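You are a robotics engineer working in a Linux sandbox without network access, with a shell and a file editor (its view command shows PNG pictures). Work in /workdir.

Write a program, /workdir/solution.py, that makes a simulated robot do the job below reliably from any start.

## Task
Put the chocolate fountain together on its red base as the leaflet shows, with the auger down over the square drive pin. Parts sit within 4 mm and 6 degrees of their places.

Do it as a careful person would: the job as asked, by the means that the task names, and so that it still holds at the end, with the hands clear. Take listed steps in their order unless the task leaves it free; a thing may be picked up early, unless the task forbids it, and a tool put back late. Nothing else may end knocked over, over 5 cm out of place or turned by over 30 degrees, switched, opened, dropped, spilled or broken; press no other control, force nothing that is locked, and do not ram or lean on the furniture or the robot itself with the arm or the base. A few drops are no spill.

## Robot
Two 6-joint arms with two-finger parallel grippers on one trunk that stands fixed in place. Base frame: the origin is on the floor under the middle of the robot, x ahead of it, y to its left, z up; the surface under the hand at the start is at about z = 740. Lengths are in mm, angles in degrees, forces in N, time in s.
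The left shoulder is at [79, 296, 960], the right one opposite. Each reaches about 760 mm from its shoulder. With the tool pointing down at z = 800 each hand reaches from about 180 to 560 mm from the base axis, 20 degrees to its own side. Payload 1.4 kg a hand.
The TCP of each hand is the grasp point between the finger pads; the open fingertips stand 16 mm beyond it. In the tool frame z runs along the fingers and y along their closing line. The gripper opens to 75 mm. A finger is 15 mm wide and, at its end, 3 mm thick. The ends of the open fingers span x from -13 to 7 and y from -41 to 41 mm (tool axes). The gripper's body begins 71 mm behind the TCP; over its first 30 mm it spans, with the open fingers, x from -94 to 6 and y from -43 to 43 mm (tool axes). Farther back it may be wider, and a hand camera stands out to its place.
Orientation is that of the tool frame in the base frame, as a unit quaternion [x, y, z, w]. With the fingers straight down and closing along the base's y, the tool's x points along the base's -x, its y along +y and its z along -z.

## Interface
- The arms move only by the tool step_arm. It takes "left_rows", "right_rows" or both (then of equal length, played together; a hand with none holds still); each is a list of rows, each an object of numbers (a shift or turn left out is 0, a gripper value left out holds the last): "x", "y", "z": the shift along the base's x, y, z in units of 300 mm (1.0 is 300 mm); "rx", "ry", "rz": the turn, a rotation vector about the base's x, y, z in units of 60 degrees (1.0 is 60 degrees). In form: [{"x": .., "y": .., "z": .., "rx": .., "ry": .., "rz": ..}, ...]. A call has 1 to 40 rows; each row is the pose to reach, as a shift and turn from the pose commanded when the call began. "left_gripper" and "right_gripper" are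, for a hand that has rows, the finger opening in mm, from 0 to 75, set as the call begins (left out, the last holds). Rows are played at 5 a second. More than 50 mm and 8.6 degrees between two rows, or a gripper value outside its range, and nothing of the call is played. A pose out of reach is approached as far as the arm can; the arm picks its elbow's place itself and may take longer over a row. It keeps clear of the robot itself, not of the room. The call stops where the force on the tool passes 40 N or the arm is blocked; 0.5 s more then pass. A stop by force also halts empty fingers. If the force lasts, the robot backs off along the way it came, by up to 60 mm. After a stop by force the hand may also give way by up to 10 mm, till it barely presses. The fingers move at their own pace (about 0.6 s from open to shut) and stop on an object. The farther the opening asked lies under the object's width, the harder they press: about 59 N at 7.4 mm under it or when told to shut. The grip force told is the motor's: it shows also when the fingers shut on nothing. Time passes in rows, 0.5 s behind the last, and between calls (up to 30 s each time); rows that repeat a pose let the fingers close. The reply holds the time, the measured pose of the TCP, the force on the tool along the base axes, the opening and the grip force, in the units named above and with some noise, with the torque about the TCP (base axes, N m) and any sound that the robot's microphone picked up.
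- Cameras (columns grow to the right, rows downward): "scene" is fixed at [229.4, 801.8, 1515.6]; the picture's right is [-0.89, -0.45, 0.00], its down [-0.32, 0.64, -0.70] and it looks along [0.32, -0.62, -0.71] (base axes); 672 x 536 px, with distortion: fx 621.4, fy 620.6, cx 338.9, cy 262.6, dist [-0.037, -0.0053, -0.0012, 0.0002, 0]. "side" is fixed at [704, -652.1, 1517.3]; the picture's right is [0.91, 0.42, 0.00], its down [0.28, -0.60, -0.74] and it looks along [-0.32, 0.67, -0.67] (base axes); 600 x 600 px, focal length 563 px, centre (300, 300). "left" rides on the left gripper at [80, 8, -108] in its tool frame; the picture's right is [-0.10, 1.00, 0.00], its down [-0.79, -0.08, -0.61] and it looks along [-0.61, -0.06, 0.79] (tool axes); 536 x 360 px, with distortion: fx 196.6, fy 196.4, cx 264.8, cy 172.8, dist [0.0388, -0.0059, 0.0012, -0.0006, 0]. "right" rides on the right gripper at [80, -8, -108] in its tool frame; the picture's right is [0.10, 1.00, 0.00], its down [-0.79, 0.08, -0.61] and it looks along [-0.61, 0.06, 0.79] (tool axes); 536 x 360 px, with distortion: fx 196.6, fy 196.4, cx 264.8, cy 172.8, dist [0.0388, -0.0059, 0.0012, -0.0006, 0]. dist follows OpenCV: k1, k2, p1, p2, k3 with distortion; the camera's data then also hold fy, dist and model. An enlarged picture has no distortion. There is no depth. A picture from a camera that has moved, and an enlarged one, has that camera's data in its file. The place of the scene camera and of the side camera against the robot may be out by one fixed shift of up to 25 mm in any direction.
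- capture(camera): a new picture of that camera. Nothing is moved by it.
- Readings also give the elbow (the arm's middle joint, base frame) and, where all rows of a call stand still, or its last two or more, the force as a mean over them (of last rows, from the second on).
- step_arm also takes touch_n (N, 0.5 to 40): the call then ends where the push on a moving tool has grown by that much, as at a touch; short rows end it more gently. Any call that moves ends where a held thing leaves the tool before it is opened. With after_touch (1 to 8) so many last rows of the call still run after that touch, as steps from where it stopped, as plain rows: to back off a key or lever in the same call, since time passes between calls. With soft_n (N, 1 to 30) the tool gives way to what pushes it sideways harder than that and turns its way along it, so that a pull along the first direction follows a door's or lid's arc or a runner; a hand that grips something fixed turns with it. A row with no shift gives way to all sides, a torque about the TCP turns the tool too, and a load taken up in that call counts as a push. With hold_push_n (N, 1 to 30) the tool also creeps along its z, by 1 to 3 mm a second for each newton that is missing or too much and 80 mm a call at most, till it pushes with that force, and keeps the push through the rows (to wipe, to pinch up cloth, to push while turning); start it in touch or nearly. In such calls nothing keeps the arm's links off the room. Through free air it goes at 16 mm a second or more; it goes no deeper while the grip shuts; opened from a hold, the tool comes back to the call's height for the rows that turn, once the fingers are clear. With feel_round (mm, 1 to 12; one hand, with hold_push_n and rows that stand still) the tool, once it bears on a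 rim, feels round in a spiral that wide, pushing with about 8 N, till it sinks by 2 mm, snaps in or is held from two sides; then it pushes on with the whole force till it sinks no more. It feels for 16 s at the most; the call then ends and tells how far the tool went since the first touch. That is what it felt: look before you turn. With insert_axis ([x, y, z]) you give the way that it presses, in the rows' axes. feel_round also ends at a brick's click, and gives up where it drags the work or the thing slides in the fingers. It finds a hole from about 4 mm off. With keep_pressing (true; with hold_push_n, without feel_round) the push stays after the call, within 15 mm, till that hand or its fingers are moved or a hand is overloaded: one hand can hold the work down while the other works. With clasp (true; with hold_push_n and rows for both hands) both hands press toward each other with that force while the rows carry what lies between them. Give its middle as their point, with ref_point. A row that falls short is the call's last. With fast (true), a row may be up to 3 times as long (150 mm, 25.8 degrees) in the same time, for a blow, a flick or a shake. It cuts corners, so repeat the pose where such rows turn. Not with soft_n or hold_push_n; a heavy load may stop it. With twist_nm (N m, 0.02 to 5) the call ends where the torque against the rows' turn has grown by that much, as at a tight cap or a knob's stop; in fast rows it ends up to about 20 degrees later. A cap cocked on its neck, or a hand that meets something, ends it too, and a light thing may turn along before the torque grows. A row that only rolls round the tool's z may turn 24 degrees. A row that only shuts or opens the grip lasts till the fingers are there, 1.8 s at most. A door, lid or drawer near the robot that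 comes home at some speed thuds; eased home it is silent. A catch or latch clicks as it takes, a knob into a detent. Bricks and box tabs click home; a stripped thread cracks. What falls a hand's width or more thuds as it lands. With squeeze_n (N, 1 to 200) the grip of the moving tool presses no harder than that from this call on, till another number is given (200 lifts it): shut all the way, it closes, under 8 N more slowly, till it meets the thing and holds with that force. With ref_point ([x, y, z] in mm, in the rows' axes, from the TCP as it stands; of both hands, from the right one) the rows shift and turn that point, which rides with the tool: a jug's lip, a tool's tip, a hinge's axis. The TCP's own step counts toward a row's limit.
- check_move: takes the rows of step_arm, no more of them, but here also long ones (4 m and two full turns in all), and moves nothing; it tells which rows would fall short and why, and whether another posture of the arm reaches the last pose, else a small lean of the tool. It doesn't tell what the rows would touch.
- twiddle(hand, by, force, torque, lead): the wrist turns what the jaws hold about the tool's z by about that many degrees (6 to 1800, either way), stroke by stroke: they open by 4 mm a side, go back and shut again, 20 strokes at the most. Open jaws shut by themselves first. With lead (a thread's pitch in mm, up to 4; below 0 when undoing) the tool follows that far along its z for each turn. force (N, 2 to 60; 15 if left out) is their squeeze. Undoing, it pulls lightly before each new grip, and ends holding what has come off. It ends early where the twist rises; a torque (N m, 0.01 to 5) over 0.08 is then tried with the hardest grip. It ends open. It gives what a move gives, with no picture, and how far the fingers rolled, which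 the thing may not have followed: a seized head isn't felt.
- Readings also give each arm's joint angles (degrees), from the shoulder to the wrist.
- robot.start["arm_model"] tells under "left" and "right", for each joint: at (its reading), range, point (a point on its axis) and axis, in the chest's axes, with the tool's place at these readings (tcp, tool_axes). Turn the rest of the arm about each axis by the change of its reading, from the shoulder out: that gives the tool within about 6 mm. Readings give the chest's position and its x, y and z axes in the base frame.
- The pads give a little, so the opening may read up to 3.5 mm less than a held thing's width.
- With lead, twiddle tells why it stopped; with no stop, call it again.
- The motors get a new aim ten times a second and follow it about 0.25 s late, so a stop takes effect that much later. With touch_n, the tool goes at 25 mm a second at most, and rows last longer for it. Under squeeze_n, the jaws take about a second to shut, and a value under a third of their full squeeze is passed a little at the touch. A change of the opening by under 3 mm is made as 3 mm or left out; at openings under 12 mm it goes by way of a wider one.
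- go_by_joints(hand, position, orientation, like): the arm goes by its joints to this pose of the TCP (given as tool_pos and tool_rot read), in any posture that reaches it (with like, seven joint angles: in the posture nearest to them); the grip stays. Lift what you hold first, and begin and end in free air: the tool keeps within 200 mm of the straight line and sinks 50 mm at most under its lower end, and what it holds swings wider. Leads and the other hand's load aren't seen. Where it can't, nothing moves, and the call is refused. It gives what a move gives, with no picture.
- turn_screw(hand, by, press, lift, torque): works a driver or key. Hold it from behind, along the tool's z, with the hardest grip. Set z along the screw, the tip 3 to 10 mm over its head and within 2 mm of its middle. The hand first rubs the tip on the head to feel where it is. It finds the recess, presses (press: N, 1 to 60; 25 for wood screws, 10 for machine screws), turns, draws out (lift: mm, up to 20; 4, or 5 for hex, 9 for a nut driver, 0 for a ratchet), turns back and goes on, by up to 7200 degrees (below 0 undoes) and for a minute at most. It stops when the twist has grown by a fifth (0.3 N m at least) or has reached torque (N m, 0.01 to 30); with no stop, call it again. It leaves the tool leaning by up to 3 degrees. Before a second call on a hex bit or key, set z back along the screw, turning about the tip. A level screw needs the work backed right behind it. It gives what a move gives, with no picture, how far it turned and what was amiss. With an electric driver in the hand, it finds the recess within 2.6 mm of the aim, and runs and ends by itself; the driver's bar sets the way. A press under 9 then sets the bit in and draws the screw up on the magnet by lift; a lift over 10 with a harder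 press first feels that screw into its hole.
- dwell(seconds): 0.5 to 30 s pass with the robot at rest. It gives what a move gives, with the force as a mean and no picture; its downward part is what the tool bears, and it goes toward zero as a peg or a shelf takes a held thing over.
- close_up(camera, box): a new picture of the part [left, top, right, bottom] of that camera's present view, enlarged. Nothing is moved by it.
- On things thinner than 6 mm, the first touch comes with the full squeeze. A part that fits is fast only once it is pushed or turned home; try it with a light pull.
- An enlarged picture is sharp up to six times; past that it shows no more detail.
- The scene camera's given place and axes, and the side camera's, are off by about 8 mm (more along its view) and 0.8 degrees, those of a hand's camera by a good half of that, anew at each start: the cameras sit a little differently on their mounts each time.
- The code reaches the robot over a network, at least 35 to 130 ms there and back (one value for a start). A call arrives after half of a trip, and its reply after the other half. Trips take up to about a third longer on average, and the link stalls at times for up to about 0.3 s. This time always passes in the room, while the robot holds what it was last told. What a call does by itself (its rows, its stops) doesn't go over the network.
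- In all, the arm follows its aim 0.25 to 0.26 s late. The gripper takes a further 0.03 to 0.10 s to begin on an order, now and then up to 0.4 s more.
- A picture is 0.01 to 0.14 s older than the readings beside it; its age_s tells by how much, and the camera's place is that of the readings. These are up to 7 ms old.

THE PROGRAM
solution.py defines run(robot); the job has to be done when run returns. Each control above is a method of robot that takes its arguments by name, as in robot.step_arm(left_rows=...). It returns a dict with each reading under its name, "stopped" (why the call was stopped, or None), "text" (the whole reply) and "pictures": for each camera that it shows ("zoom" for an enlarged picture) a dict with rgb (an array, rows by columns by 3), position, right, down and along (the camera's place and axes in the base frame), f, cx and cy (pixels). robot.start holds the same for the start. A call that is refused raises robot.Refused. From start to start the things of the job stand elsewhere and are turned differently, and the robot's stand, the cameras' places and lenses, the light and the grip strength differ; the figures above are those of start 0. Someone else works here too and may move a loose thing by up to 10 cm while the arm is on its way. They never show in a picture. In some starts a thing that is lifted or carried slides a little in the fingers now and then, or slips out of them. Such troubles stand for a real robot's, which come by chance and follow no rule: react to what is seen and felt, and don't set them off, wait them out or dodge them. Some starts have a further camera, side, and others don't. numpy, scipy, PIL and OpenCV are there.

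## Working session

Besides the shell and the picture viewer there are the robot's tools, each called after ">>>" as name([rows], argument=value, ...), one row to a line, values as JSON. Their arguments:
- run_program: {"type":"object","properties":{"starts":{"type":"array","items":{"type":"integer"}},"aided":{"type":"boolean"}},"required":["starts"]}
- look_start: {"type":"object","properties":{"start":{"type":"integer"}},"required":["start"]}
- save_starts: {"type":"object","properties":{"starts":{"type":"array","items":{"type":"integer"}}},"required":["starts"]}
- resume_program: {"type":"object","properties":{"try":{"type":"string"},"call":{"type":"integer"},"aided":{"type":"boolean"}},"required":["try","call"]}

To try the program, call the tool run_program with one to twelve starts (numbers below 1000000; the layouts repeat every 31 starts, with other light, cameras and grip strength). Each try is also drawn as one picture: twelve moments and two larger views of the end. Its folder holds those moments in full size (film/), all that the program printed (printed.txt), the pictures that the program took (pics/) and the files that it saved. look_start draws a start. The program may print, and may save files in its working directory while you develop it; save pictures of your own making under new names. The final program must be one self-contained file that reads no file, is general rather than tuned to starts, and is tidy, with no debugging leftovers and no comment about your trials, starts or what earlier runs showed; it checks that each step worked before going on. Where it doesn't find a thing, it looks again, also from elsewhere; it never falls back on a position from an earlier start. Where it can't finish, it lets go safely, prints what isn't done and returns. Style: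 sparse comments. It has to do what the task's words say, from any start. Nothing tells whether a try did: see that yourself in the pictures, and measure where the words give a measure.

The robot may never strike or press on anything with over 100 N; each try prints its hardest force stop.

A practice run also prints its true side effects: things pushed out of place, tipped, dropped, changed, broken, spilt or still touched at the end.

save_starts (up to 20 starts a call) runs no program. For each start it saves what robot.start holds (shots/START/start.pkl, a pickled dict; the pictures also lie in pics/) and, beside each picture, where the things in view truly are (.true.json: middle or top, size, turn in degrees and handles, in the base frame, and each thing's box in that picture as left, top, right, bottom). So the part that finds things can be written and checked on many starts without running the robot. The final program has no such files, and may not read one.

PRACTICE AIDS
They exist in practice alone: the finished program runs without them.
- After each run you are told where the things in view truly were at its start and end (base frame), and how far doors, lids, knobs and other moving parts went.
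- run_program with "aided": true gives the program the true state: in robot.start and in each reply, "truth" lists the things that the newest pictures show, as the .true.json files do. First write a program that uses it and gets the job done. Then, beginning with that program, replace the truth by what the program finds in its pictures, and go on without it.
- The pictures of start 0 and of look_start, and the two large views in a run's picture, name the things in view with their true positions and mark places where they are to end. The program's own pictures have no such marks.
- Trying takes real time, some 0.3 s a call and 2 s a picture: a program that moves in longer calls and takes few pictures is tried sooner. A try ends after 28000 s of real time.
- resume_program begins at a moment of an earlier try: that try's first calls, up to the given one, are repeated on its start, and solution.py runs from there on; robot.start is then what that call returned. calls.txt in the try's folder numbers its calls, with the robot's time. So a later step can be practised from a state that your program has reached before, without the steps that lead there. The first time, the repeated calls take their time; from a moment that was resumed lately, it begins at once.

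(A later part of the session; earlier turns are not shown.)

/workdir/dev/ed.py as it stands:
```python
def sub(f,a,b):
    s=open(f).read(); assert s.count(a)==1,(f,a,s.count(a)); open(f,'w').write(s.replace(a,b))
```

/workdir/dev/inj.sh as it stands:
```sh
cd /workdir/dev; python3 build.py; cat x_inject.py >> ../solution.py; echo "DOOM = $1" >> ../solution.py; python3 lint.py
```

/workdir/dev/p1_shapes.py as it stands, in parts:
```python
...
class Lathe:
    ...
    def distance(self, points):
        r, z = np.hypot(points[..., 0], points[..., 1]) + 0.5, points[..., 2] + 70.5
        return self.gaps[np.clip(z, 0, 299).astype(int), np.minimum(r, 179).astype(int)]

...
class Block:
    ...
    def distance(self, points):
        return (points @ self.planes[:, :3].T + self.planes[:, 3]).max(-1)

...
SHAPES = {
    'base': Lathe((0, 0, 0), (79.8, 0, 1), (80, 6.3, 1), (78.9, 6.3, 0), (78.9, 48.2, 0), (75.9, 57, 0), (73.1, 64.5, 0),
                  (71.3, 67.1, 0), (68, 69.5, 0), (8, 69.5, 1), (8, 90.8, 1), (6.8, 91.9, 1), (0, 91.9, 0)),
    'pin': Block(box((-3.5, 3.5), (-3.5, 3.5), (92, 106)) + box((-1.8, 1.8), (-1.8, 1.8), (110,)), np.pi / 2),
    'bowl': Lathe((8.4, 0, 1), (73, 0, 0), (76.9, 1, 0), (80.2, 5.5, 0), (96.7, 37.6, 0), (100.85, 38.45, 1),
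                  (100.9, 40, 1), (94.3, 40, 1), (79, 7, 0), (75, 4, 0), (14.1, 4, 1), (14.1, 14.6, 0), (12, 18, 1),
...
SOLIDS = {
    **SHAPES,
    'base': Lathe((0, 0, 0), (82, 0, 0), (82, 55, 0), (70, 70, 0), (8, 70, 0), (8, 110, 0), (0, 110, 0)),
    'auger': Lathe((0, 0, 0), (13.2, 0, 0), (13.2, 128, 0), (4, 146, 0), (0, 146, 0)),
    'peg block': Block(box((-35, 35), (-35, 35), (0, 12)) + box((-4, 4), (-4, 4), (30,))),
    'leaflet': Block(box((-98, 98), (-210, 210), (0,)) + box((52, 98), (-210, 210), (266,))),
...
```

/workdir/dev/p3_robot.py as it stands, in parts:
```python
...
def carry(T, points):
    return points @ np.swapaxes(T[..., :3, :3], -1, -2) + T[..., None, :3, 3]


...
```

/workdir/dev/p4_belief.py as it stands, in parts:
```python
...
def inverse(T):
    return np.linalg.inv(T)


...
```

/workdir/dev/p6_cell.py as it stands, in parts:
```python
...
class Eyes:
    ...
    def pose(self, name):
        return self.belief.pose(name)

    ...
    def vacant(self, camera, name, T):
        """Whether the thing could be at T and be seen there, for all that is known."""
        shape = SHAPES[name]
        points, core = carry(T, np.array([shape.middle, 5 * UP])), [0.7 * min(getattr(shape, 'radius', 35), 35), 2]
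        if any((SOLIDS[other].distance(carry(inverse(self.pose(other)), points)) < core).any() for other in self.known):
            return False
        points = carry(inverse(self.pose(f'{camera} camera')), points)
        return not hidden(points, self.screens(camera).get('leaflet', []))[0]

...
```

>>> run_program(starts=[11,2,22], aided=true)

```text
start 11: the program ran to its end; ended at 1006 s after 968 calls; force stops 0; side effects: none; picture: runs/015_start11/film.png
truly, at the start (base frame, mm): fountain base middle [402.0, 197.0, 795.0], turned -31.0 degrees; fountain bowl middle [396.0, 481.0, 760.0], turned -90.0 degrees; fountain auger middle [720.0, 225.0, 825.0], turned -109.0 degrees; long tower tube middle [568.0, 373.0, 792.0], turned -9.0 degrees; large fountain tier middle [359.0, -5.0, 760.0], turned -85.0 degrees; short tower tube middle [569.0, 287.0, 778.0], turned 62.0 degrees; small fountain tier middle [477.0, -175.0, 758.0], turned -154.0 degrees; fountain crown middle [531.0, -54.0, 755.0], turned 160.0 degrees
truly, at the end (base frame, mm): fountain base middle [402.0, 197.0, 795.0], turned -31.0 degrees; fountain bowl middle [402.0, 196.0, 830.0], turned -135.0 degrees; fountain auger middle [402.0, 196.0, 905.0], turned -121.0 degrees; large fountain tier middle [402.0, 196.0, 874.0], turned -59.0 degrees; short tower tube middle [403.0, 196.0, 943.0], turned 78.0 degrees; small fountain tier middle [403.0, 196.0, 947.0], turned -124.0 degrees; fountain crown middle [403.0, 196.0, 984.0], turned 156.0 degrees
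Setback: the auger was dropped on purpose
Setback: the long tube was dropped on purpose
Setback: the short tube was dropped on purpose
Setback: the crown was dropped on purpose
The fountain is put together.

start 2: the program ran to its end; ended at 433 s after 328 calls; force stops 0; side effects: none; picture: runs/015_start2/film.png
truly, at the start (base frame, mm): fountain base middle [471.0, 259.0, 795.0], turned -87.0 degrees; fountain bowl middle [406.0, 588.0, 760.0], turned 178.0 degrees; fountain auger middle [509.0, 418.0, 825.0], turned -55.0 degrees; long tower tube middle [669.0, 291.0, 792.0], turned 139.0 degrees; large fountain tier middle [368.0, 36.0, 760.0], turned -81.0 degrees; short tower tube middle [373.0, 383.0, 778.0], turned 86.0 degrees; small fountain tier middle [341.0, -147.0, 758.0], turned 80.0 degrees; fountain crown middle [459.0, -127.0, 755.0], turned 48.0 degrees; peg block middle [509.0, 418.0, 755.0], turned -55.0 degrees
truly, at the end (base frame, mm): fountain base middle [471.0, 259.0, 795.0], turned -87.0 degrees; fountain bowl middle [470.0, 259.0, 830.0], turned 128.0 degrees; fountain auger middle [470.0, 259.0, 905.0], turned -87.0 degrees; long tower tube middle [751.0, 263.0, 761.0], turned 87.0 degrees; large fountain tier middle [368.0, 36.0, 760.0], turned -81.0 degrees; short tower tube middle [373.0, 383.0, 778.0], turned 86.0 degrees; small fountain tier middle [341.0, -147.0, 758.0], turned 80.0 degrees; fountain crown middle [459.0, -127.0, 755.0], turned 48.0 degrees; peg block middle [505.0, 418.0, 755.0], turned -55.0 degrees; red plug middle [404.0, -735.0, 747.0], turned -90.0 degrees; red lead middle [297.0, -800.0, 743.0]
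Setback: the auger was dropped on purpose
The peg block is no longer where it was.
Setback: the long tube was dropped on purpose
Setback: no grip on the long tube
Setback: no grip on the long tube
Setback: no grip on the long tube
Setback: no grip on the long tube
Setback: no grip on the long tube
Setback: no grip on the long tube
Setback: no grip on the long tube
Setback: no grip on the long tube
Not fitted: long tube, large tier, short tube, small tier, crown

start 22: the program ran to its end; ended at 1252 s after 1086 calls; force stops 0; side effects: ft long was dropped, not set down; ft short was dropped, not set down; picture: runs/015_start22/film.png
truly, at the start (base frame, mm): fountain base middle [432.0, 265.0, 795.0], turned 119.0 degrees; fountain bowl middle [556.0, 642.0, 760.0], turned 80.0 degrees; fountain auger middle [631.0, 412.0, 825.0], turned -80.0 degrees; long tower tube middle [629.0, 312.0, 792.0], turned 53.0 degrees; large fountain tier middle [489.0, 27.0, 760.0], turned -75.0 degrees; short tower tube middle [646.0, 196.0, 778.0], turned 98.0 degrees; small fountain tier middle [476.0, -194.0, 758.0], turned -6.0 degrees; fountain crown middle [317.0, 8.0, 755.0], turned 15.0 degrees
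truly, at the end (base frame, mm): fountain base middle [432.0, 265.0, 795.0], turned 119.0 degrees; fountain bowl middle [433.0, 266.0, 830.0], turned 41.0 degrees; fountain auger middle [433.0, 266.0, 905.0], turned -148.0 degrees; long tower tube middle [433.0, 266.0, 866.0], turned 113.0 degrees; large fountain tier middle [433.0, 266.0, 874.0], turned -50.0 degrees; short tower tube middle [433.0, 266.0, 943.0], turned 95.0 degrees; small fountain tier middle [433.0, 267.0, 947.0], turned 43.0 degrees; fountain crown middle [433.0, 265.0, 984.0], turned 73.0 degrees; red plug middle [454.0, -735.0, 747.0], turned -90.0 degrees; red lead middle [347.0, -800.0, 743.0]
Setback: the auger was dropped on purpose
Setback: the long tube was dropped on purpose
Setback: the short tube was dropped on purpose
Setback: the crown was dropped on purpose
The fountain is put together.
```

```bash
cd /workdir/runs; for s in 11 2 22; do echo "== $s"; grep -E "DROP|TROUBLE|sites|fallen|candidate|relay|set down|plan |grip miss|spin score|END" 015_start$s/log.txt | awk '/DROP/{p=1} p' | cut -c1-170 | head -75; done
```

```text
== 11
154 DROP auger row 4 20
154 TROUBLE the auger was dropped on purpose 
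165 plan -2.1 left [25 70  0]
181 grip miss [-0.5 -0.5 -0.2]
191 spin score -0.3
244 plan -0.6 left [60 50  0]
262 grip miss [-0.1 -0.   0.6]
272 spin score -0.1
274 DROP long tube row 2 19
274 TROUBLE the long tube was dropped on purpose 
282 candidate scene long tube [560. 387. 740.] [ 0.  0. 10.] 0.83 True
285 plan -0.8 left [60 50  0]
304 grip miss [ 1.   0.8 -0. ]
314 spin score -0.2
386 plan -2.4 left [25 70  0]
407 grip miss [-0.1  0.6  0.5]
416 spin score -2.4
487 plan -0.7 left [25 70  0]
504 grip miss [ 0.5 -0.2  0.4]
514 spin score -0.0
516 DROP short tube row 4 18
516 TROUBLE the short tube was dropped on purpose 
523 candidate scene short tube [632. 261. 740.] [ 0.  0. 10.] 0.12 False
524 candidate scene short tube [629. 285. 740.] [ 0.  0. 10.] 0.16 False
525 candidate scene short tube [470. 285. 740.] [ 0.  0. 10.] None None
525 sites [(array([595., 310.]), 0.058), (array([215., 170.]), 0.025), (array([215.,  55.]), 0.021), (array([215., -55.]), 0.015), (array([260., 755.]), 0.009)]
526 fallen [595. 310. 740.] 0.27 [570.1 296.3 762. ] [10.   0.7  0. ]
526 candidate scene short tube [570.1 296.3 762. ] [10.   0.7  0. ] 0.81 True
529 relay? short tube -inf -3.4 left True
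551 grip miss [-1.   0.3 -1.3]
558 set down short tube [337.6  26.7 762. ] [ 7.1 -7.1  0. ] -1.6
584 plan -1.5 right [ 0  0 75]
607 grip miss [ 0.4 -0.2  0.1]
617 spin score -0.0
702 grip miss [-0.   0.3  0.7]
751 plan -0.0 left [60 50  0]
770 grip miss [-0.1  0.5  0.4]
780 spin score -0.0
853 plan -0.1 left [60 50  0]
871 grip miss [0.5 0.2 0.6]
881 spin score -0.0
883 DROP crown row 4 21
883 TROUBLE the crown was dropped on purpose 
892 candidate scene crown [515.  24. 740.] [ 0.  0. 10.] 0.76 True
895 plan -0.5 left [25 70  0]
911 grip miss [-0.2  0.5 -0.2]
921 spin score -0.0
968 END cpu 202
== 2
149 DROP auger row 6 13
149 TROUBLE the auger was dropped on purpose 
158 candidate scene auger [458. 468. 740.] [ 0.  0. 10.] 0.29 False
159 candidate scene auger [ 467. -141.  740.] [ 0.  0. 10.] 0.21 False
160 candidate scene auger [380.   9. 740.] [ 0.  0. 10.] 0.2 False
160 sites [(array([455., 490.]), 0.047), (array([485., 770.]), 0.006), (array([ 250., -410.]), 0.005)]
161 fallen [496.3 423.1 751.7] 0.28 [468.3 413.1 751.7] [ 0.  0. 10.]
161 fallen [496.3 423.1 751.7] 0.23 [464.3 433.1 751.7] [ 0.  0. 10.]
162 fallen [455. 490. 740.] 0.23 [464. 439. 740.] [ 0.  0. 10.]
163 fallen [459.6 264.3 814.1] 0.11 [481.6 340.3 814.1] [ 0.  0. 10.]
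163 fallen [459.6 264.3 814.1] 0.1 [391.6 304.3 814.1] [ 0.  0. 10.]
163 fallen [459.6 264.3 814.1] 0.1 [461.1 259.3 827.3] [ 0.3 10.   0. ]
169 candidate side peg block [491. 426. 740.] [ 0.  0. 10.] 0.42 True
170 candidate side peg block [ 614. -480.  740.] [ 0.  0. 10.] 0.11 False
171 candidate side peg block [ 755. -387.  740.] [ 0.  0. 10.] 0.17 False
176 plan -3.4 left [60 50  0]
190 grip miss [-0.5 -0.7 -0.3]
199 spin score -0.1
249 plan -2.9 left [25 70  0]
271 grip miss [-0.2  0.4  0.3]
281 spin score -0.2
283 DROP long tube row 4 19
283 TROUBLE the long tube was dropped on purpose 
290 candidate scene long tube [ 356. -150.  740.] [ 0.  0. 10.] 0.18 False
291 candidate scene long tube [ 455. -132.  740.] [ 0.  0. 10.] 0.15 False
292 candidate scene long tube [353.   0. 740.] [ 0.  0. 10.] 0.17 False
292 sites [(array([695., 295.]), 0.019), (array([500., 460.]), 0.007), (array([ 215., -440.]), 0.005), (array([ 260., -405.]), 0.005)]
293 fallen [695. 295. 740.] 0.1 [685.9 224.3 758. ] [7.6 6.4 0.7]
293 fallen [695. 295. 740.] 0.1 [766.3 219.4 758. ] [-8.8  4.7  0.7]
293 fallen [695. 295. 740.] 0.09 [770.1 283.7 758. ] [-7.6 -6.4  0.7]
295 fallen [459.  267.5 814. ] 0.11 [459.4 278.  831.9] [-9.6 -2.8  0.7]
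295 fallen [459.  267.5 814. ] 0.1 [453.8 278.6 831.9] [9.8 2.1 0.7]
295 fallen [459.  267.5 814. ] 0.1 [368.8 226.9 831.9] [8.8 4.7 0.7]
295 candidate scene long tube [368.8 226.9 831.9] [8.8 4.7 0.7] 0.16 False
298 candidate side long tube [581. 195. 740.] [ 0.  0. 10.] 0.23 False
299 candidate side long tube [569. 255. 740.] [ 0.  0. 10.] 0.23 False
300 candidate side long tube [590. 255. 740.] [ 0.  0. 10.] 0.2 False
300 sites [(array([725., 270.]), 0.054), (array([495., 425.]), 0.031), (array([435., -75.]), 0.008), (array([385., 125.]), 0.006), (array([835., 465.]), 0.005)]
301 fallen [725. 270. 740.] 0.2 [691.6 289.4 758. ] [ 9.6 -2.8  0.7]
301 candidate side long tube [691.6 289.4 758. ] [ 9.6 -2.8  0.7] 0.63 True
302 fallen [495. 425. 740.] 0.13 [441.7 346.7 758. ] [6.1 7.9 0.7]
302 fallen [495. 425. 740.] 0.11 [495.7 338.7 758. ] [6.1 7.9 0.7]
302 fallen [495. 425. 740.] 0.1 [498.3 435.3 758. ] [-6.1 -7.9  0.7]
302 candidate side long tube [495.7 338.7 758. ] [6.1 7.9 0.7] 0.15 False
303 fallen [459.  267.6 814. ] 0.14 [513.9 172.  831.9] [1.7 9.8 0.7]
303 fallen [459.  267.6 814. ] 0.14 [544.1 226.  831.9] [-1.7  9.8  0.7]
303 fallen [459.  267.6 814. ] 0.13 [533.2 209.2 831.9] [ 0.3 10.   0.7]
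306 relay? long tube -inf -inf None None
306 TROUBLE no grip on the long tube 
309 relay? long tube -inf -inf None None
309 TROUBLE no grip on the long tube 
312 relay? long tube -inf -inf None None
312 TROUBLE no grip on the long tube 
315 relay? long tube -inf -inf None None
315 TROUBLE no grip on the long tube 
318 relay? long tube -inf -inf None None
318 TROUBLE no grip on the long tube 
321 relay? long tube -inf -inf None None
321 TROUBLE no grip on the long tube 
324 relay? long tube -inf -inf None None
324 TROUBLE no grip on the long tube 
327 relay? long tube -inf -inf None None
327 TROUBLE no grip on the long tube 
328 END cpu 168
== 22
150 DROP auger row 3 15
150 TROUBLE the auger was dropped on purpose 
159 candidate scene auger [623. 309. 740.] [ 0.  0. 10.] 0.19 False
160 candidate scene auger [ 473. -231.  740.] [ 0.  0. 10.] 0.24 False
161 candidate scene auger [ 479. -204.  740.] [ 0.  0. 10.] 0.17 False
161 sites [(array([565., 405.]), 0.046), (array([215., 325.]), 0.019), (array([215., 200.]), 0.018), (array([215., -10.]), 0.012), (array([ 225., -195.]), 0.005)]
162 fallen [620.8 410.2 751.8] 0.1 [524.2 403.2 765. ] [ 9.4 -3.4  0. ]
162 fallen [620.8 410.2 751.8] 0.1 [668.8 469.8 765. ] [-4.4 -9.   0. ]
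162 fallen [620.8 410.2 751.8] 0.09 [593.4 308.5 765. ] [3.7 9.3 0. ]
162 candidate scene auger [524.2 403.2 765. ] [ 9.4 -3.4  0. ] 0.21 False
162 candidate scene auger [593.4 308.5 765. ] [3.7 9.3 0. ] 0.13 False
163 fallen [565. 405. 740.] 0.15 [584.2 387.9 753.2] [-9.6  2.8  0. ]
163 fallen [565. 405. 740.] 0.14 [445.8 428.1 753.2] [ 9.6 -2.8  0. ]
163 fallen [565. 405. 740.] 0.13 [612.2 379.9 753.2] [-9.6  2.8  0. ]
163 candidate scene auger [584.2 387.9 753.2] [-9.6  2.8  0. ] 0.81 True
166 relay? auger -inf -6.3 left True
186 grip miss [ 0.2 -0.   0.5]
192 set down auger [571.6 478.4 753.2] [-7.1  7.1  0. ] -4.7
228 plan -1.8 left [ 0  0 75]
249 grip miss [ 0.3  0.3 -0.9]
259 spin score -0.0
312 plan -2.6 left [25 70  0]
331 grip miss [ 1.1 -0.7  0.8]
341 spin score -0.3
343 DROP long tube row 3 18
343 TROUBLE the long tube was dropped on purpose 
350 candidate scene long tube [ 476. -207.  740.] [ 0.  0. 10.] 0.19 False
351 candidate scene long tube [464. -21. 740.] [ 0.  0. 10.] 0.22 False
352 candidate scene long tube [632. 354. 740.] [ 0.  0. 10.] 0.13 False
352 sites [(array([610., 370.]), 0.052), (array([215., 195.]), 0.017), (array([215., 315.]), 0.017), (array([215., -10.]), 0.012), (array([ 220., -195.]), 0.005)]
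353 fallen [610. 370. 740.] 0.22 [616.7 324.6 758. ] [-7.2  6.9  0.7]
353 candidate scene long tube [616.7 324.6 758. ] [-7.2  6.9  0.7] 0.61 True
354 fallen [426.9 263.2 813.7] 0.1 [426.2 277.1 831.7] [-9.4 -3.4  0.7]
354 fallen [426.9 263.2 813.7] 0.1 [525.3 271.2 831.7] [-10.    0.    0.7]
354 fallen [426.9 263.2 813.7] 0.1 [334.7 224.6 831.7] [8.8 4.7 0.7]
354 candidate scene long tube [525.3 271.2 831.7] [-10.    0.    0.7] 0.16 False
354 candidate scene long tube [334.7 224.6 831.7] [8.8 4.7 0.7] 0.11 False
357 relay? long tube -7.4 -5.3 left True
377 grip miss [ 0.6 -1.2  1.1]
383 set down long tube [565.4 503.8 758. ] [-8.6  5.   0.7] -4.5
412 plan -2.6 left [ 0  0 75]
431 grip miss [-0.2 -0.6  0.1]
441 spin score -0.0
516 plan -2.2 left [60 50  0]
537 grip miss [ 0.2 -0.1  0.1]
547 spin score -2.0
610 plan -0.9 left [60 50  0]
627 grip miss [0.8 0.1 0.3]
637 spin score -0.0
639 DROP short tube row 5 18
639 TROUBLE the short tube was dropped on purpose 
646 candidate scene short tube [644. 216. 740.] [ 0.  0. 10.] 0.11 False
647 candidate scene short tube [683. 249. 740.] [ 0.  0. 10.] 0.08 False
648 candidate scene short tube [683. 219. 740.] [ 0.  0. 10.] 0.07 False
648 sites [(array([615., 230.]), 0.044), (array([625., 395.]), 0.027), (array([215., 190.]), 0.02), (array([215., 315.]), 0.019), (array([215., -10.]), 0.016)]
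649 fallen [615. 230. 740.] 0.23 [595.3 210.7 762. ] [8.1 5.9 0. ]
649 candidate scene short tube [595.3 210.7 762. ] [8.1 5.9 0. ] 0.62 True
650 fallen [625. 395. 740.] 0.08 [667.9 390.7 762. ] [-10.   -0.7   0. ]
652 fallen [427.1 263.1 813.7] 0.13 [407.9 264.5 835.7] [-9.1 -4.1  0. ]
652 fallen [427.1 263.1 813.7] 0.13 [338.4 233.6 835.7] [9.1 4.1 0. ]
652 fallen [427.1 263.1 813.7] 0.12 [423.8 317.2 835.7] [-4.4 -9.   0. ]
652 candidate scene short tube [407.9 264.5 835.7] [-9.1 -4.1  0. ] 0.32 False
655 relay? short tube -inf -5.5 left True
678 grip miss [-0.4 -0.6 -0.4]
685 set down short tube [333.1 116.9 762. ] [ 7.1 -7.1  0. ] -3.1
714 relay? short tube -inf -1.7 right False
734 grip miss [-0.7 -0.6  1.1]
741 set down short tube [520. -70. 740.] [ 0.  0. 10.] -0.0
771 plan -0.0 left [60 50  0]
790 grip miss [-0.1  0.2  0.9]
800 spin score -0.0
864 plan -0.0 left [60 50  0]
886 grip miss [0.7 0.  0.6]
896 spin score -0.0
963 plan -0.3 left [60 50  0]
```

```bash
cd /workdir/runs; awk '$1>=147 && $1<=192' 015_start2/log.txt | grep -v " mv \|route" | cut -c1-220; echo; awk '$1>=383 && $1<=412' 015_start22/log.txt | cut -c1-200
```

```text
147 pic 57 scene x1.0 le84/62/s1n2 bo83/91/s0n1 ba64/54/s0n0 lati80/100/s0n0 au82/34/s1n2 smti82/100/s1n0 lotu66/100/s0n0 !pebl11/30/s0n0 shtu65/46/s0n0 cr84/100/s0n0
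147 pic 58 side x1.0 bo64/94/s1n0 ba61/62/s1n0 au72/56/s1n2 le62/48/s2n0 lati79/79/s0n0 pebl58/100/s2n0 shtu70/100/s0n0 lotu54/38/s0n0 !smti51/16/s0n0 cr74/100/s0n0
147 ===== auger left
147 spin score -0.6
148    TRUE auger [482.0, 405.0, 995.0] [921.0, 1068.0] tilt 1 yaw -64.0
149    TRUE auger [480.0, 406.0, 825.0] [752.0, 898.0] tilt 0 yaw -145.0
149 DROP auger row 6 13
149 TROUBLE the auger was dropped on purpose 
153 pic 59 scene x1.0 le84/62/s1n2 bo82/95/s0n1 ba61/54/s0n0 lati79/100/s0n0 smti80/100/s0n0 lotu62/100/s0n0 !pebl23/35/s0n0 shtu66/55/s0n0 cr82/100/s0n0
153 pic 60 side x1.0 bo62/96/s1n0 ba62/62/s1n0 le74/65/s2n0 lati80/79/s0n0 pebl56/100/s2n0 shtu70/100/s0n0 lotu53/100/s1n0 !smti58/16/s0n0 cr73/100/s0n0
155 pic 61 scene x1.0 le84/62/s1n2 bo82/95/s0n1 ba62/54/s0n0 lati80/100/s0n0 smti81/100/s1n0 lotu65/100/s0n0 !pebl22/35/s0n0 shtu66/55/s0n0 cr83/100/s0n0
157 pic 62 scene x5.9 bo84/15/s1n3 !au9/90/s3n8 !pebl17/28/s4n1 !pi83/19/s2n1
158 candidate scene auger [458. 468. 740.] [ 0.  0. 10.] 0.29 False
158 pic 63 scene x5.1 !au29/100/s3n11
159 candidate scene auger [ 467. -141.  740.] [ 0.  0. 10.] 0.21 False
159 pic 64 scene x5.5 !au21/100/s1n12
160 candidate scene auger [380.   9. 740.] [ 0.  0. 10.] 0.2 False
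160 pic 65 scene x5.3 !au20/100/s2n10
160 sites [(array([455., 490.]), 0.047), (array([485., 770.]), 0.006), (array([ 250., -410.]), 0.005)]
161 fallen [496.3 423.1 751.7] 0.28 [468.3 413.1 751.7] [ 0.  0. 10.]
161 fallen [496.3 423.1 751.7] 0.23 [464.3 433.1 751.7] [ 0.  0. 10.]
162 fallen [455. 490. 740.] 0.23 [464. 439. 740.] [ 0.  0. 10.]
163 fallen [459.6 264.3 814.1] 0.11 [481.6 340.3 814.1] [ 0.  0. 10.]
163 fallen [459.6 264.3 814.1] 0.1 [391.6 304.3 814.1] [ 0.  0. 10.]
163 fallen [459.6 264.3 814.1] 0.1 [461.1 259.3 827.3] [ 0.3 10.   0. ]
166 pic 66 scene x5.9 bo82/37/s1n5 !pebl27/35/s6n2 pi82/100/s2n3
166 pic 67 side x6.0 ba62/18/s2n2 !pebl49/100/s6n5 lotu42/17/s2n2
168 pic 68 side x1.0 bo65/96/s1n0 ba61/61/s0n0 le74/65/s2n0 lati79/79/s0n0 shtu68/100/s0n0 lotu51/100/s1n0 !smti66/16/s0n0 cr74/100/s0n0
169 candidate side peg block [491. 426. 740.] [ 0.  0. 10.] 0.42 True
169 pic 69 side x5.8 pebl42/100/s2n15
170 candidate side peg block [ 614. -480.  740.] [ 0.  0. 10.] 0.11 False
170 pic 70 side x6.0 !pebl11/100/s2n8
171 candidate side peg block [ 755. -387.  740.] [ 0.  0. 10.] 0.17 False
171 pic 71 side x6.0 !pebl17/100/s2n9
173 WIDER auger (np.float64(0.15), np.float64(2.2)) 0.78
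173 pic 72 side x6.0 bo76/28/s2n5 ba64/18/s2n2 au78/100/s5n20 !pebl22/74/s5n9 lotu72/70/s2n4
176 pic 73 scene x1.0 le84/62/s2n1 bo83/95/s0n1 ba62/54/s0n0 lati78/100/s0n0 au79/77/s1n2 smti82/100/s0n0 lotu60/100/s0n0 shtu66/55/s0n0 cr83/100/s0n0
176 pic 74 side x1.0 bo63/96/s1n0 ba61/61/s0n0 au76/100/s1n0 le74/65/s2n0 lati80/79/s0n0 pebl39/96/s1n2 shtu70/100/s0n0 lotu62/70/s0n0 !smti55/16/s0n0 cr75/100/s0n0
176 STATE found cpu 79 auger [-11.5   6.3  -0.2] yaw -144.3; base [-11.6   5.7   1.1]; bowl [-10.3   6.2   0. ]; crown [-6.5  5.9  0.3]; large tier [-8.5  5.5  0. ]; leaflet [-28.4   9.1  -0.7] yaw -0.7; long tube [-10.3
176 ===== auger None
176 plan -3.4 left [60 50  0]
181 pic 75 left x1.0 au68/100/s2n9 bo63/80/s1n5 ba74/45/s1n2 !pebl24/60/s2n3 shtu59/79/s0n4 le66/64/s1n2 lati76/80/s1n2 lotu57/87/s1n1 smti48/85/s0n0
181 pic 76 scene x1.0 le83/62/s2n1 bo84/95/s0n1 ba61/54/s0n0 lati80/100/s0n0 au79/76/s0n1 smti81/100/s0n0 lotu63/100/s0n0 shtu66/55/s0n0 cr84/100/s0n0
181 pic 77 side x1.0 bo66/91/s1n0 ba61/61/s0n0 au69/88/s0n0 le68/65/s3n0 lati80/79/s0n0 pebl37/96/s1n1 shtu69/100/s0n0 lotu62/37/s0n0 cr75/100/s0n0
183 pic 78 left x2.1 au79/99/s2n9 bo70/78/s1n6 ba54/45/s1n2 !pebl26/44/s3n4 shtu68/38/s1n4 le75/35/s0n2 lati75/28/s0n1 lotu69/87/s1n2 !pi57/82/s0n0
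186 pic 79 left x1.5 au77/99/s1n10 bo68/71/s2n5 ba63/39/s1n3 !pebl31/40/s3n4 shtu78/25/s2n4 le66/53/s1n2 lotu67/76/s0n1 lati80/38/s0n1 !smti65/44/s0n1
190 pic 80 left x1.4 au76/93/s1n9 bo61/67/s3n4 ba65/41/s2n3 !pebl27/42/s3n4 shtu75/35/s1n4 le64/51/s1n2 lotu67/70/s1n1 lati70/41/s0n1 smti73/54/s1n1
190 grip miss [-0.5 -0.7 -0.3]
191 inhand [64.1  0.  61.2] tilt [49.3 -0. ] spin -90.6
192    TRUE auger [477.0, 405.0, 832.0] [759.0, 905.0] tilt 0 yaw -145.0

383 pic 141 left x2.2 ba52/16/s0n6 lotu78/83/s1n20 pebl74/80/s2n10
383 inhand [-81.1   0.7  32. ] tilt [-76.2  -0.6] spin -172.1
383 set down long tube [565.4 503.8 758. ] [-8.6  5.   0.7] -4.5
383  route l 13 gap 33 slack 17
384    TRUE long tube [529.0, 530.0, 799.0] [765.0, 833.0] tilt 87 yaw -123.0
384  mv l 13r [-63.9 167.1   5. ] err [ 4.7 -1.6  2.2] [ 0.  -0.4  0.3] F [ 6  4 -1] st [0.6 0.6 2.2] op 34.3
388 pic 142 left x1.0 bo56/48/s1n5 lotu61/84/s0n4 ba66/36/s1n2 !pebl85/17/s0n1
388 pic 143 scene x1.0 le83/75/s1n1 bo85/91/s0n0 ba63/46/s0n0 lati71/100/s0n0 au70/100/s0n0 smti81/100/s0n0 lotu71/80/s1n2 pebl86/100/s0n0 shtu67/100/s0n0 cr68/100/s0n0
388 pic 144 side x1.0 bo76/55/s0n0 ba58/50/s0n0 le86/64/s2n0 !lotu50/23/s0n0 !pebl88/39/s0n0 smti70/100/s0n0 cr81/33/s0n0
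390 pic 145 left x2.5 lotu73/84/s0n16 pebl76/17/s1n3
390 inhand [-81.1   0.6  32.1] tilt [-76.2  -0.5] spin -172.1
393 pic 146 scene x5.9 lotu64/80/s1n10
393 pic 147 side x6.0 lotu70/20/s1n6 pebl55/29/s3n2
394    TRUE long tube [526.0, 533.0, 778.0] [744.0, 812.0] tilt 87 yaw -122.0
394  mv l 2r [ -4.3   3.3 -25.5] err [1.2 0.6 3.7] [ 0.2 -0.3  0.1] F [0 0 0] st [-0.3  0.8 -0.8] op 34.3
395    TRUE long tube [523.0, 533.0, 773.0] [738.0, 807.0] tilt 86 yaw -123.0
395  mv l 1r [-1.1 -0.9 -2.9] err [-1.4 -0.2 -1.2] [-0.1  0.1  0.2] F [-2 -1  1] st [1.1 1.1 0.4] op 34.3
396    TRUE long tube [525.0, 534.0, 772.0] [738.0, 807.0] tilt 86 yaw -123.0
396  mv l 1r [ 1.3  0.1 -0. ] err [-0.   0.9 -0.4] [ 0.1 -0.  -0.1] F [-2  0 -1] st [1.1 0.2 0.8] op 34.3
397  mv l 1r [ 0.1 -0.8 -0. ] err [ 0.  -0.7 -0.9] [-0.1  0.3 -0.1] F [-6 -3  0] st [1.1 0.8 1.7] op 34.3
398    TRUE long tube [523.0, 533.0, 763.0] [728.0, 797.0] tilt 86 yaw -123.0
398  mv l 1r [ 0.   0.8 -5.2] err [-1.5  0.1 -2.8] [-0.1  0.1  0.2] F [3 2 0] st [2.6 0.8 4.5] op 34.3
398   off [-1.4  0.2  1.5] rot [-0.1  0.1  0.2] sd [1.14, 0.83, 0.67] lag -6.0
399    TRUE long tube [525.0, 534.0, 765.0] [730.0, 799.0] tilt 86 yaw -123.0
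399  mv l 1r [ 1.5  0.  -2.5] err [ 0.1 -0.3  3.4] [-0.  -0.1 -0.2] F [-6 -3 -1] st [2.5 1.1 1.1] op 34.3
399   off [-0.  -0.5  2.5] rot [-0.  -0.1 -0.2] sd [1.16, 0.87, 0.71] lag -1.3
400  mv l 1r [-0.1  0.3 -2.4] err [0.2 1.2 1.5] [-0.  -0.1 -0.1] F [-1  0  0] st [ 2.3 -0.1 -0.4] op 34.3
400   off [0.2 1.1 1.6] rot [-0.  -0.1 -0.1] sd [1.18, 0.89, 0.74] lag 0.5
401    TRUE long tube [526.0, 535.0, 761.0] [727.0, 796.0] tilt 86 yaw -123.0
401  mv l 1r [-0.2 -1.2 -2.4] err [ 1.5  0.7 -0.3] [ 0.2 -0.2 -0.2] F [ 1 -1  0] st [ 0.7 -0.8 -0.1] op 34.3
401   off [ 1.5  0.5 -1. ] rot [ 0.2 -0.2 -0.2] sd [1.2, 0.92, 0.77] lag 0.3
402  mv l 1r [-1.5 -0.7 -2.3] err [1.4 0.2 2.1] [ 0.1 -0.2  0.3] F [1 1 1] st [-0.7 -1.  -2.3] op 34.3
402   off [ 1.7  0.6 -1.2] rot [ 0.1 -0.2  0.3] sd [1.21, 0.94, 0.79] lag 2.5
403  mv l 1r [-1.4 -0.2 -2.3] err [ 1.7 -0.3  2.2] [ 0.2 -0.2  0.1] F [1 2 2] st [-2.4 -0.6 -4.5] op 34.3
403   off [ 1.8 -0.2 -1.3] rot [ 0.2 -0.2  0.1] sd [1.22, 0.95, 0.81] lag 4.4
404  mv l 1r [ 0.  -0.1  5.5] err [-1.2  0.6 -4.9] [-0.1  0.1  0.1] F [2 1 1] st [-1.2 -1.2  0.4] op 34.3
405    TRUE long tube [523.0, 531.0, 761.0] [727.0, 796.0] tilt 86 yaw -123.0
405  mv l 5r [0. 0. 0.] err [-2.2 -1.6 -2. ] [-0.2  0.3 -0. ] F [2 1 0] st [1.  0.4 2.4] op 44.3
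406    TRUE long tube [531.0, 544.0, 761.0] [732.0, 791.0] tilt 86 yaw -122.0
406  mv l 5r [-0.  0.  0.] err [0.2 0.2 1.9] [-0.1  0.1 -0. ] F [1 0 1] st [0.8 0.2 0.5] op 75.1
407  mv l 4r [-21.7  11.7  70.4] err [ 0.5 -0.5 -3.8] [-0.2  0.4 -0. ] F [5 3 0] st [0.3 0.8 4.3] op 75.1
409 WIDER long tube (np.float64(0.35), np.float64(4.0)) 0.66
409 pic 148 left x2.9 lotu66/100/s2n21 pebl63/55/s1n5
412 pic 149 scene x1.0 le83/75/s1n1 bo84/91/s1n0 ba61/46/s0n0 lati72/100/s0n0 au72/100/s0n0 smti81/100/s0n0 lotu63/100/s1n1 pebl85/100/s0n0 shtu68/100/s0n0 cr68/100/s0n0
412 pic 150 side x1.0 bo80/60/s0n0 ba57/50/s0n0 le87/62/s2n0 lotu60/45/s0n1 !pebl59/29/s0n0 smti68/100/s0n0
412 ===== long tube None
412 plan -2.6 left [ 0  0 75]
412  route l 32 gap 47 slack 12
```

View /workdir/runs/015_start22/film.png

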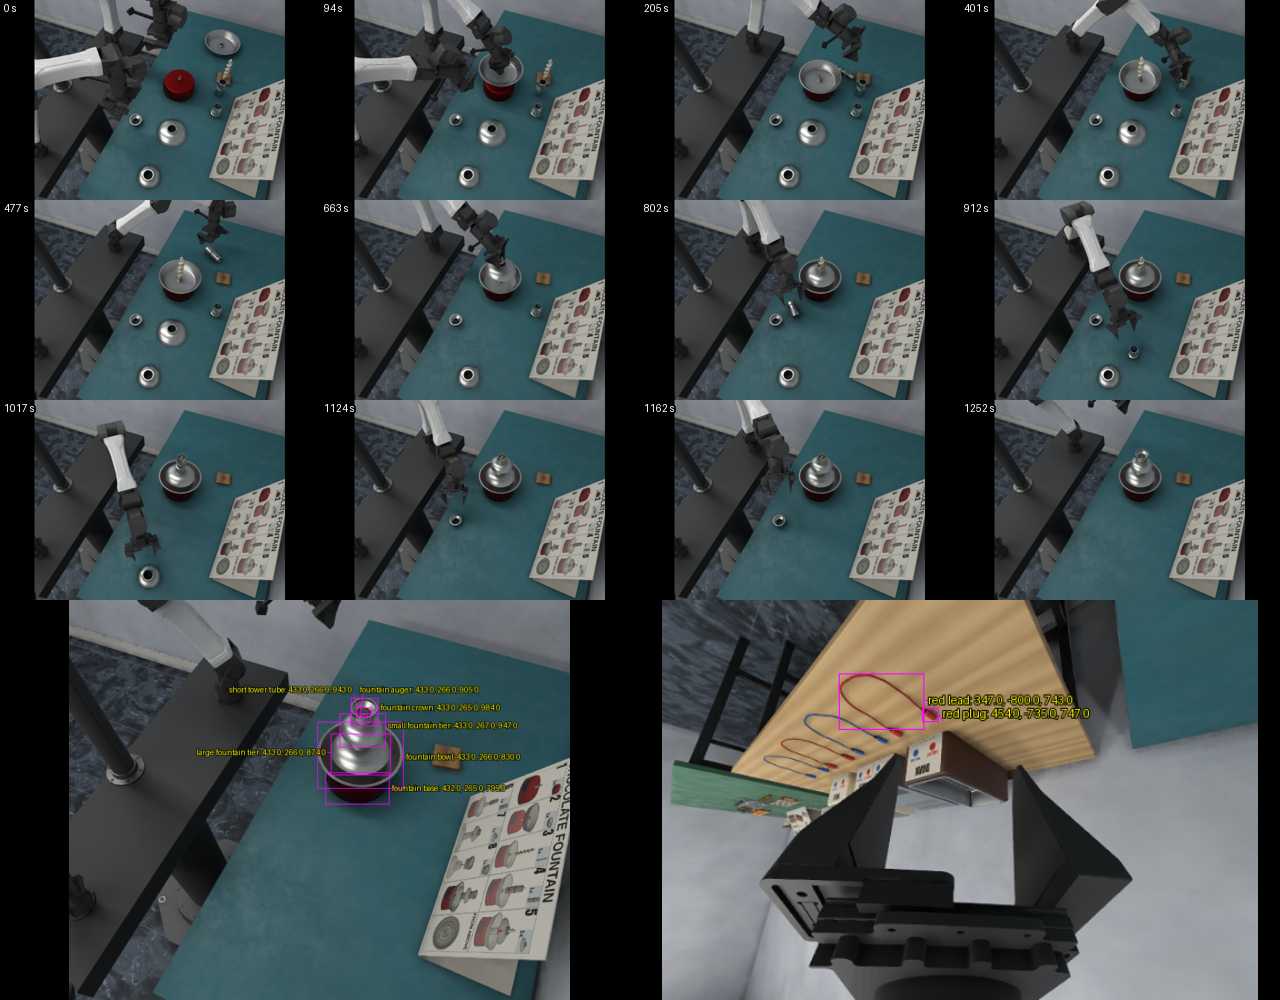

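```bash
cd /workdir/dev; cat > /tmp/e2.py <<'E'
from ed import sub
f='p6_cell.py'
sub(f,'''        if any((SOLIDS[other].distance(carry(inverse(self.pose(other)), points)) < core).any() for other in self.known):
            return False
''','''        for other in self.known:
            solid = (SHAPES if other == 'peg block' else SOLIDS)[other]
            if (solid.distance(carry(inverse(self.pose(other)), points)) < core).any():
                return False
''')
E
PYTHONPATH=. python3 /tmp/e2.py; for s in $(seq 0 39); do ls ../shots/$s/pics | grep -c "side.png" | tr '\n' ' '; done; echo; grep -h WIDER ../runs/01[012]*/log.txt | cut -c1-100 | head -40; sh inj.sh "{'auger': .7, 'long tube': .5, 'short tube': .6, 'crown': .6, 'bowl': .5, 'large tier': .6, 'small tier': .7}"
```

```text
1 1 1 1 1 1 1 1 1 1 1 1 1 1 1 1 1 1 1 1 1 1 1 1 1 1 1 1 1 1 1 1 1 1 1 1 1 1 1 1 
115 WIDER peg block (np.float64(0.35), np.float64(0.2)) 0.72
 19 WIDER peg block (np.float64(0.61), np.float64(5.2)) 0.61
 33 WIDER leaflet (np.float64(0.66), np.float64(5.4)) 0.8
213 WIDER peg block (np.float64(0.28), np.float64(0.5)) 0.68
144 WIDER short tube (np.float64(0.63), np.float64(6.4)) 0.65
147 WIDER peg block (np.float64(0.29), np.float64(0.8)) 0.73
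290 WIDER bowl (np.float64(0.81), np.float64(7.0)) 0.82
 34 WIDER bowl (np.float64(0.4), np.float64(4.7)) 0.75
154 WIDER peg block (np.float64(0.34), np.float64(1.6)) 0.66
 63 WIDER auger (np.float64(0.8), np.float64(6.7)) 0.82
171 WIDER long tube (np.float64(0.33), np.float64(2.1)) 0.56
 26 WIDER leaflet (np.float64(0.78), np.float64(5.4)) 0.82
 56 WIDER leaflet (np.float64(0.77), np.float64(5.2)) 0.77
149 WIDER long tube (np.float64(0.56), np.float64(5.6)) 0.78
152 WIDER peg block (np.float64(0.28), np.float64(0.6)) 0.79
336 WIDER large tier (np.float64(0.85), np.float64(4.6)) 0.85
596 WIDER small tier (np.float64(0.84), np.float64(6.2)) 0.84
 18 WIDER base (np.float64(0.67), np.float64(7.4)) 0.8
 18 WIDER auger (np.float64(0.78), np.float64(6.8)) 0.85
 25 WIDER base (np.float64(0.69), np.float64(5.8)) 0.66
 25 WIDER auger (np.float64(0.36), np.float64(1.9)) 0.61
 25 WIDER short tube (np.float64(0.32), np.float64(0.1)) 0.57
608 WIDER peg block (np.float64(0.27), np.float64(7.3)) 0.85
641 WIDER peg block (np.float64(0.21), np.float64(0.7)) 0.83
711 WIDER peg block (np.float64(0.17), np.float64(2.4)) 0.77
 28 WIDER bowl (np.float64(0.42), np.float64(5.6)) 0.75
214 WIDER long tube (np.float64(0.34), np.float64(2.0)) 0.65
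226 WIDER peg block (np.float64(0.67), np.float64(8.6)) 0.82
412 WIDER large tier (np.float64(0.64), np.float64(4.4)) 0.64
687 WIDER crown (np.float64(0.82), np.float64(5.6)) 0.82
 21 WIDER long tube (np.float64(0.31), np.float64(0.5)) 0.5
 86 WIDER crown (np.float64(0.23), np.float64(4.1)) 0.62
 89 WIDER base (np.float64(0.28), np.float64(2.4)) 0.62
230 WIDER peg block (np.float64(0.29), np.float64(0.2)) 0.75
461 WIDER large tier (np.float64(0.42), np.float64(3.6)) 0.74
194 WIDER peg block (np.float64(0.28), np.float64(0.4)) 0.8
159 WIDER peg block (np.float64(0.25), np.float64(0.2)) 0.76
 80 WIDER base (np.float64(0.7), np.float64(5.6)) 0.71
243 WIDER peg block (np.float64(0.66), np.float64(5.8)) 0.73
 22 WIDER auger (np.float64(0.32), np.float64(0.9)) 0.59
2226 lines
unused __getattr__
```

>>> run_program(starts=[40,51,54,57,59,65], aided=true)

```text
start 40: the program ran to its end; ended at 1026 s after 855 calls; force stops 0; side effects: ft auger is still touched; picture: runs/016_start40/film.png
truly, at the start (base frame, mm): fountain base middle [345.0, 220.0, 795.0], turned 166.0 degrees; fountain bowl middle [311.0, 509.0, 760.0], turned -179.0 degrees; fountain auger middle [479.0, 464.0, 825.0], turned -95.0 degrees; long tower tube middle [459.0, 561.0, 792.0], turned 152.0 degrees; large fountain tier middle [244.0, 9.0, 760.0], turned -95.0 degrees; short tower tube middle [541.0, -77.0, 778.0], turned -115.0 degrees; small fountain tier middle [395.0, -139.0, 758.0], turned -10.0 degrees; fountain crown middle [525.0, 34.0, 755.0], turned -169.0 degrees; peg block middle [479.0, 464.0, 755.0], turned -95.0 degrees
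truly, at the end (base frame, mm): fountain base middle [345.0, 220.0, 795.0], turned 166.0 degrees; fountain bowl middle [345.0, 221.0, 830.0], turned 135.0 degrees; fountain auger middle [279.0, 515.0, 1061.0], turned -61.0 degrees; long tower tube middle [459.0, 561.0, 792.0], turned 152.0 degrees; short tower tube middle [541.0, -77.0, 778.0], turned -115.0 degrees; small fountain tier middle [395.0, -139.0, 758.0], turned -10.0 degrees; fountain crown middle [525.0, 34.0, 755.0], turned -169.0 degrees; peg block middle [478.0, 464.0, 755.0], turned -96.0 degrees; red plug middle [354.0, -785.0, 747.0], turned -90.0 degrees
The large tier is no longer where it was.
Setback: not found: large tier
Setback: the bowl was dropped on purpose
Setback: the auger was dropped on purpose
Setback: the auger is not seen in the left hand
Setback: the auger is not seen in the left hand
Setback: the auger is not seen in the left hand
Setback: the auger is not seen in the left hand
Setback: the auger is not seen in the left hand
Setback: the auger is not seen in the left hand
Setback: the auger is not seen in the left hand
Setback: the auger is not seen in the left hand
Setback: the auger is not seen in the left hand
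Not fitted: auger, long tube, large tier, short tube, small tier, crown

start 51: the program ran to its end; ended at 1329 s after 1142 calls; force stops 0; side effects: none; picture: runs/016_start51/film.png
truly, at the start (base frame, mm): fountain base middle [397.0, 266.0, 795.0], turned -169.0 degrees; fountain bowl middle [348.0, 511.0, 760.0], turned -109.0 degrees; fountain auger middle [556.0, 405.0, 825.0], turned -111.0 degrees; long tower tube middle [630.0, 509.0, 792.0], turned 127.0 degrees; large fountain tier middle [456.0, 56.0, 760.0], turned -16.0 degrees; short tower tube middle [665.0, 392.0, 778.0], turned -108.0 degrees; small fountain tier middle [310.0, -121.0, 758.0], turned 87.0 degrees; fountain crown middle [516.0, -167.0, 755.0], turned 45.0 degrees; peg block middle [556.0, 405.0, 755.0], turned -111.0 degrees
truly, at the end (base frame, mm): fountain base middle [398.0, 266.0, 795.0], turned -169.0 degrees; fountain bowl middle [398.0, 267.0, 830.0], turned -170.0 degrees; long tower tube middle [399.0, 267.0, 866.0], turned 99.0 degrees; large fountain tier middle [398.0, 267.0, 874.0], turned -21.0 degrees; short tower tube middle [399.0, 268.0, 943.0], turned 49.0 degrees; small fountain tier middle [399.0, 269.0, 947.0], turned 146.0 degrees; fountain crown middle [399.0, 270.0, 984.0], turned 85.0 degrees; red plug middle [404.0, -735.0, 747.0], turned -90.0 degrees; red lead middle [297.0, -800.0, 743.0]; peg block middle [554.0, 405.0, 755.0], turned -111.0 degrees
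Setback: the auger was dropped on purpose
Setback: the large tier was dropped on purpose
Setback: the large tier is not seen in the left hand
Setback: the short tube slipped out of the left hand
Setback: the small tier was dropped on purpose
Setback: the small tier slipped out of the left hand
The fountain is put together.

start 54: the program ran to its end; ended at 932 s after 850 calls; force stops 0; side effects: none; picture: runs/016_start54/film.png
truly, at the start (base frame, mm): fountain base middle [399.0, 286.0, 795.0], turned 179.0 degrees; fountain bowl middle [402.0, 569.0, 760.0], turned -98.0 degrees; fountain auger middle [668.0, 379.0, 825.0], turned -99.0 degrees; long tower tube middle [560.0, 521.0, 792.0], turned 145.0 degrees; large fountain tier middle [485.0, 66.0, 760.0], turned 74.0 degrees; short tower tube middle [534.0, 218.0, 778.0], turned 121.0 degrees; small fountain tier middle [342.0, -135.0, 758.0], turned 130.0 degrees; fountain crown middle [338.0, -3.0, 755.0], turned 121.0 degrees
truly, at the end (base frame, mm): fountain base middle [399.0, 286.0, 795.0], turned 179.0 degrees; fountain bowl middle [399.0, 287.0, 830.0], turned -138.0 degrees; fountain auger middle [399.0, 287.0, 905.0], turned -91.0 degrees; long tower tube middle [399.0, 287.0, 866.0], turned -97.0 degrees; large fountain tier middle [400.0, 286.0, 874.0], turned 109.0 degrees; short tower tube middle [399.0, 287.0, 943.0], turned 167.0 degrees; small fountain tier middle [398.0, 288.0, 947.0], turned -168.0 degrees; fountain crown middle [399.0, 287.0, 984.0], turned -173.0 degrees; red lead middle [347.0, -750.0, 743.0]; red plug middle [454.0, -685.0, 747.0], turned -90.0 degrees
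Setback: the short tube was dropped on purpose
Setback: the auger was dropped on purpose
Setback: the long tube was dropped on purpose
Setback: the small tier was dropped on purpose
The fountain is put together.

start 57: the program ran to its end; ended at 1147 s after 1045 calls; force stops 0; side effects: none; picture: runs/016_start57/film.png
truly, at the start (base frame, mm): fountain base middle [545.0, 224.0, 795.0], turned -7.0 degrees; fountain bowl middle [603.0, 592.0, 760.0], turned 2.0 degrees; fountain auger middle [765.0, 304.0, 825.0], turned -130.0 degrees; long tower tube middle [525.0, 390.0, 792.0], turned -38.0 degrees; large fountain tier middle [392.0, 3.0, 760.0], turned -89.0 degrees; short tower tube middle [353.0, 151.0, 778.0], turned 71.0 degrees; small fountain tier middle [375.0, -158.0, 758.0], turned -25.0 degrees; fountain crown middle [549.0, -124.0, 755.0], turned -159.0 degrees
truly, at the end (base frame, mm): fountain base middle [545.0, 224.0, 795.0], turned -7.0 degrees; fountain bowl middle [546.0, 223.0, 830.0], turned -15.0 degrees; long tower tube middle [546.0, 224.0, 866.0], turned 167.0 degrees; large fountain tier middle [546.0, 224.0, 874.0], turned -69.0 degrees; short tower tube middle [546.0, 224.0, 943.0], turned 116.0 degrees; small fountain tier middle [546.0, 223.0, 947.0], turned 23.0 degrees; fountain crown middle [546.0, 224.0, 984.0], turned 164.0 degrees
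Setback: the bowl was dropped on purpose
Setback: the long tube was dropped on purpose
Setback: the large tier was dropped on purpose
Setback: the small tier was dropped on purpose
Setback: the crown was dropped on purpose
Setback: the crown is not seen in the right hand
The fountain is put together.

start 59: the program ran to its end; ended at 272 s after 240 calls; force stops 0; side effects: none; picture: runs/016_start59/film.png
truly, at the start (base frame, mm): fountain base middle [422.0, 191.0, 795.0], turned -4.0 degrees; fountain bowl middle [488.0, 514.0, 760.0], turned -34.0 degrees; fountain auger middle [801.0, 244.0, 825.0], turned -72.0 degrees; long tower tube middle [679.0, 148.0, 792.0], turned -172.0 degrees; large fountain tier middle [435.0, 6.0, 760.0], turned -91.0 degrees; short tower tube middle [605.0, 227.0, 778.0], turned -95.0 degrees; small fountain tier middle [429.0, -190.0, 758.0], turned 175.0 degrees; fountain crown middle [634.0, 12.0, 755.0], turned -20.0 degrees
truly, at the end (base frame, mm): fountain base middle [422.0, 191.0, 795.0], turned -4.0 degrees; fountain bowl middle [423.0, 190.0, 830.0], turned -60.0 degrees; fountain auger middle [854.0, 279.0, 752.0], turned 178.0 degrees; long tower tube middle [679.0, 148.0, 792.0], turned -172.0 degrees; large fountain tier middle [435.0, 6.0, 760.0], turned -91.0 degrees; short tower tube middle [605.0, 227.0, 778.0], turned -95.0 degrees; small fountain tier middle [429.0, -190.0, 758.0], turned 175.0 degrees; fountain crown middle [634.0, 12.0, 755.0], turned -20.0 degrees
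Setback: the bowl was dropped on purpose
Setback: the auger was dropped on purpose
Setback: no grip on the auger
Setback: no grip on the auger
Setback: no grip on the auger
Setback: no grip on the auger
Setback: no grip on the auger
Setback: no grip on the auger
Setback: no grip on the auger
Setback: no grip on the auger
Not fitted: auger, long tube, large tier, short tube, small tier, crown

start 65: the program ran to its end; ended at 3045 s after 863 calls; force stops 0; side effects: none; picture: runs/016_start65/film.png
truly, at the start (base frame, mm): fountain base middle [412.0, 191.0, 795.0], turned 83.0 degrees; fountain bowl middle [499.0, 432.0, 760.0], turned 24.0 degrees; fountain auger middle [777.0, 268.0, 825.0], turned -111.0 degrees; long tower tube middle [613.0, 210.0, 792.0], turned -161.0 degrees; large fountain tier middle [445.0, -23.0, 760.0], turned -83.0 degrees; short tower tube middle [617.0, -100.0, 778.0], turned -179.0 degrees; small fountain tier middle [528.0, -249.0, 758.0], turned 32.0 degrees; fountain crown middle [607.0, 34.0, 755.0], turned -112.0 degrees
truly, at the end (base frame, mm): fountain base middle [412.0, 191.0, 795.0], turned 83.0 degrees; fountain bowl middle [414.0, 190.0, 830.0], turned -11.0 degrees; fountain auger middle [848.0, 232.0, 756.0], turned 55.0 degrees; long tower tube middle [613.0, 210.0, 792.0], turned -161.0 degrees; large fountain tier middle [445.0, -23.0, 760.0], turned -83.0 degrees; short tower tube middle [617.0, -100.0, 778.0], turned -179.0 degrees; small fountain tier middle [528.0, -249.0, 758.0], turned 32.0 degrees; fountain crown middle [607.0, 34.0, 755.0], turned -112.0 degrees
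Setback: the bowl was dropped on purpose
Setback: the auger was dropped on purpose
Setback: not found: auger
Setback: not found: auger
Not fitted: auger, long tube, large tier, short tube, small tier, crown
```

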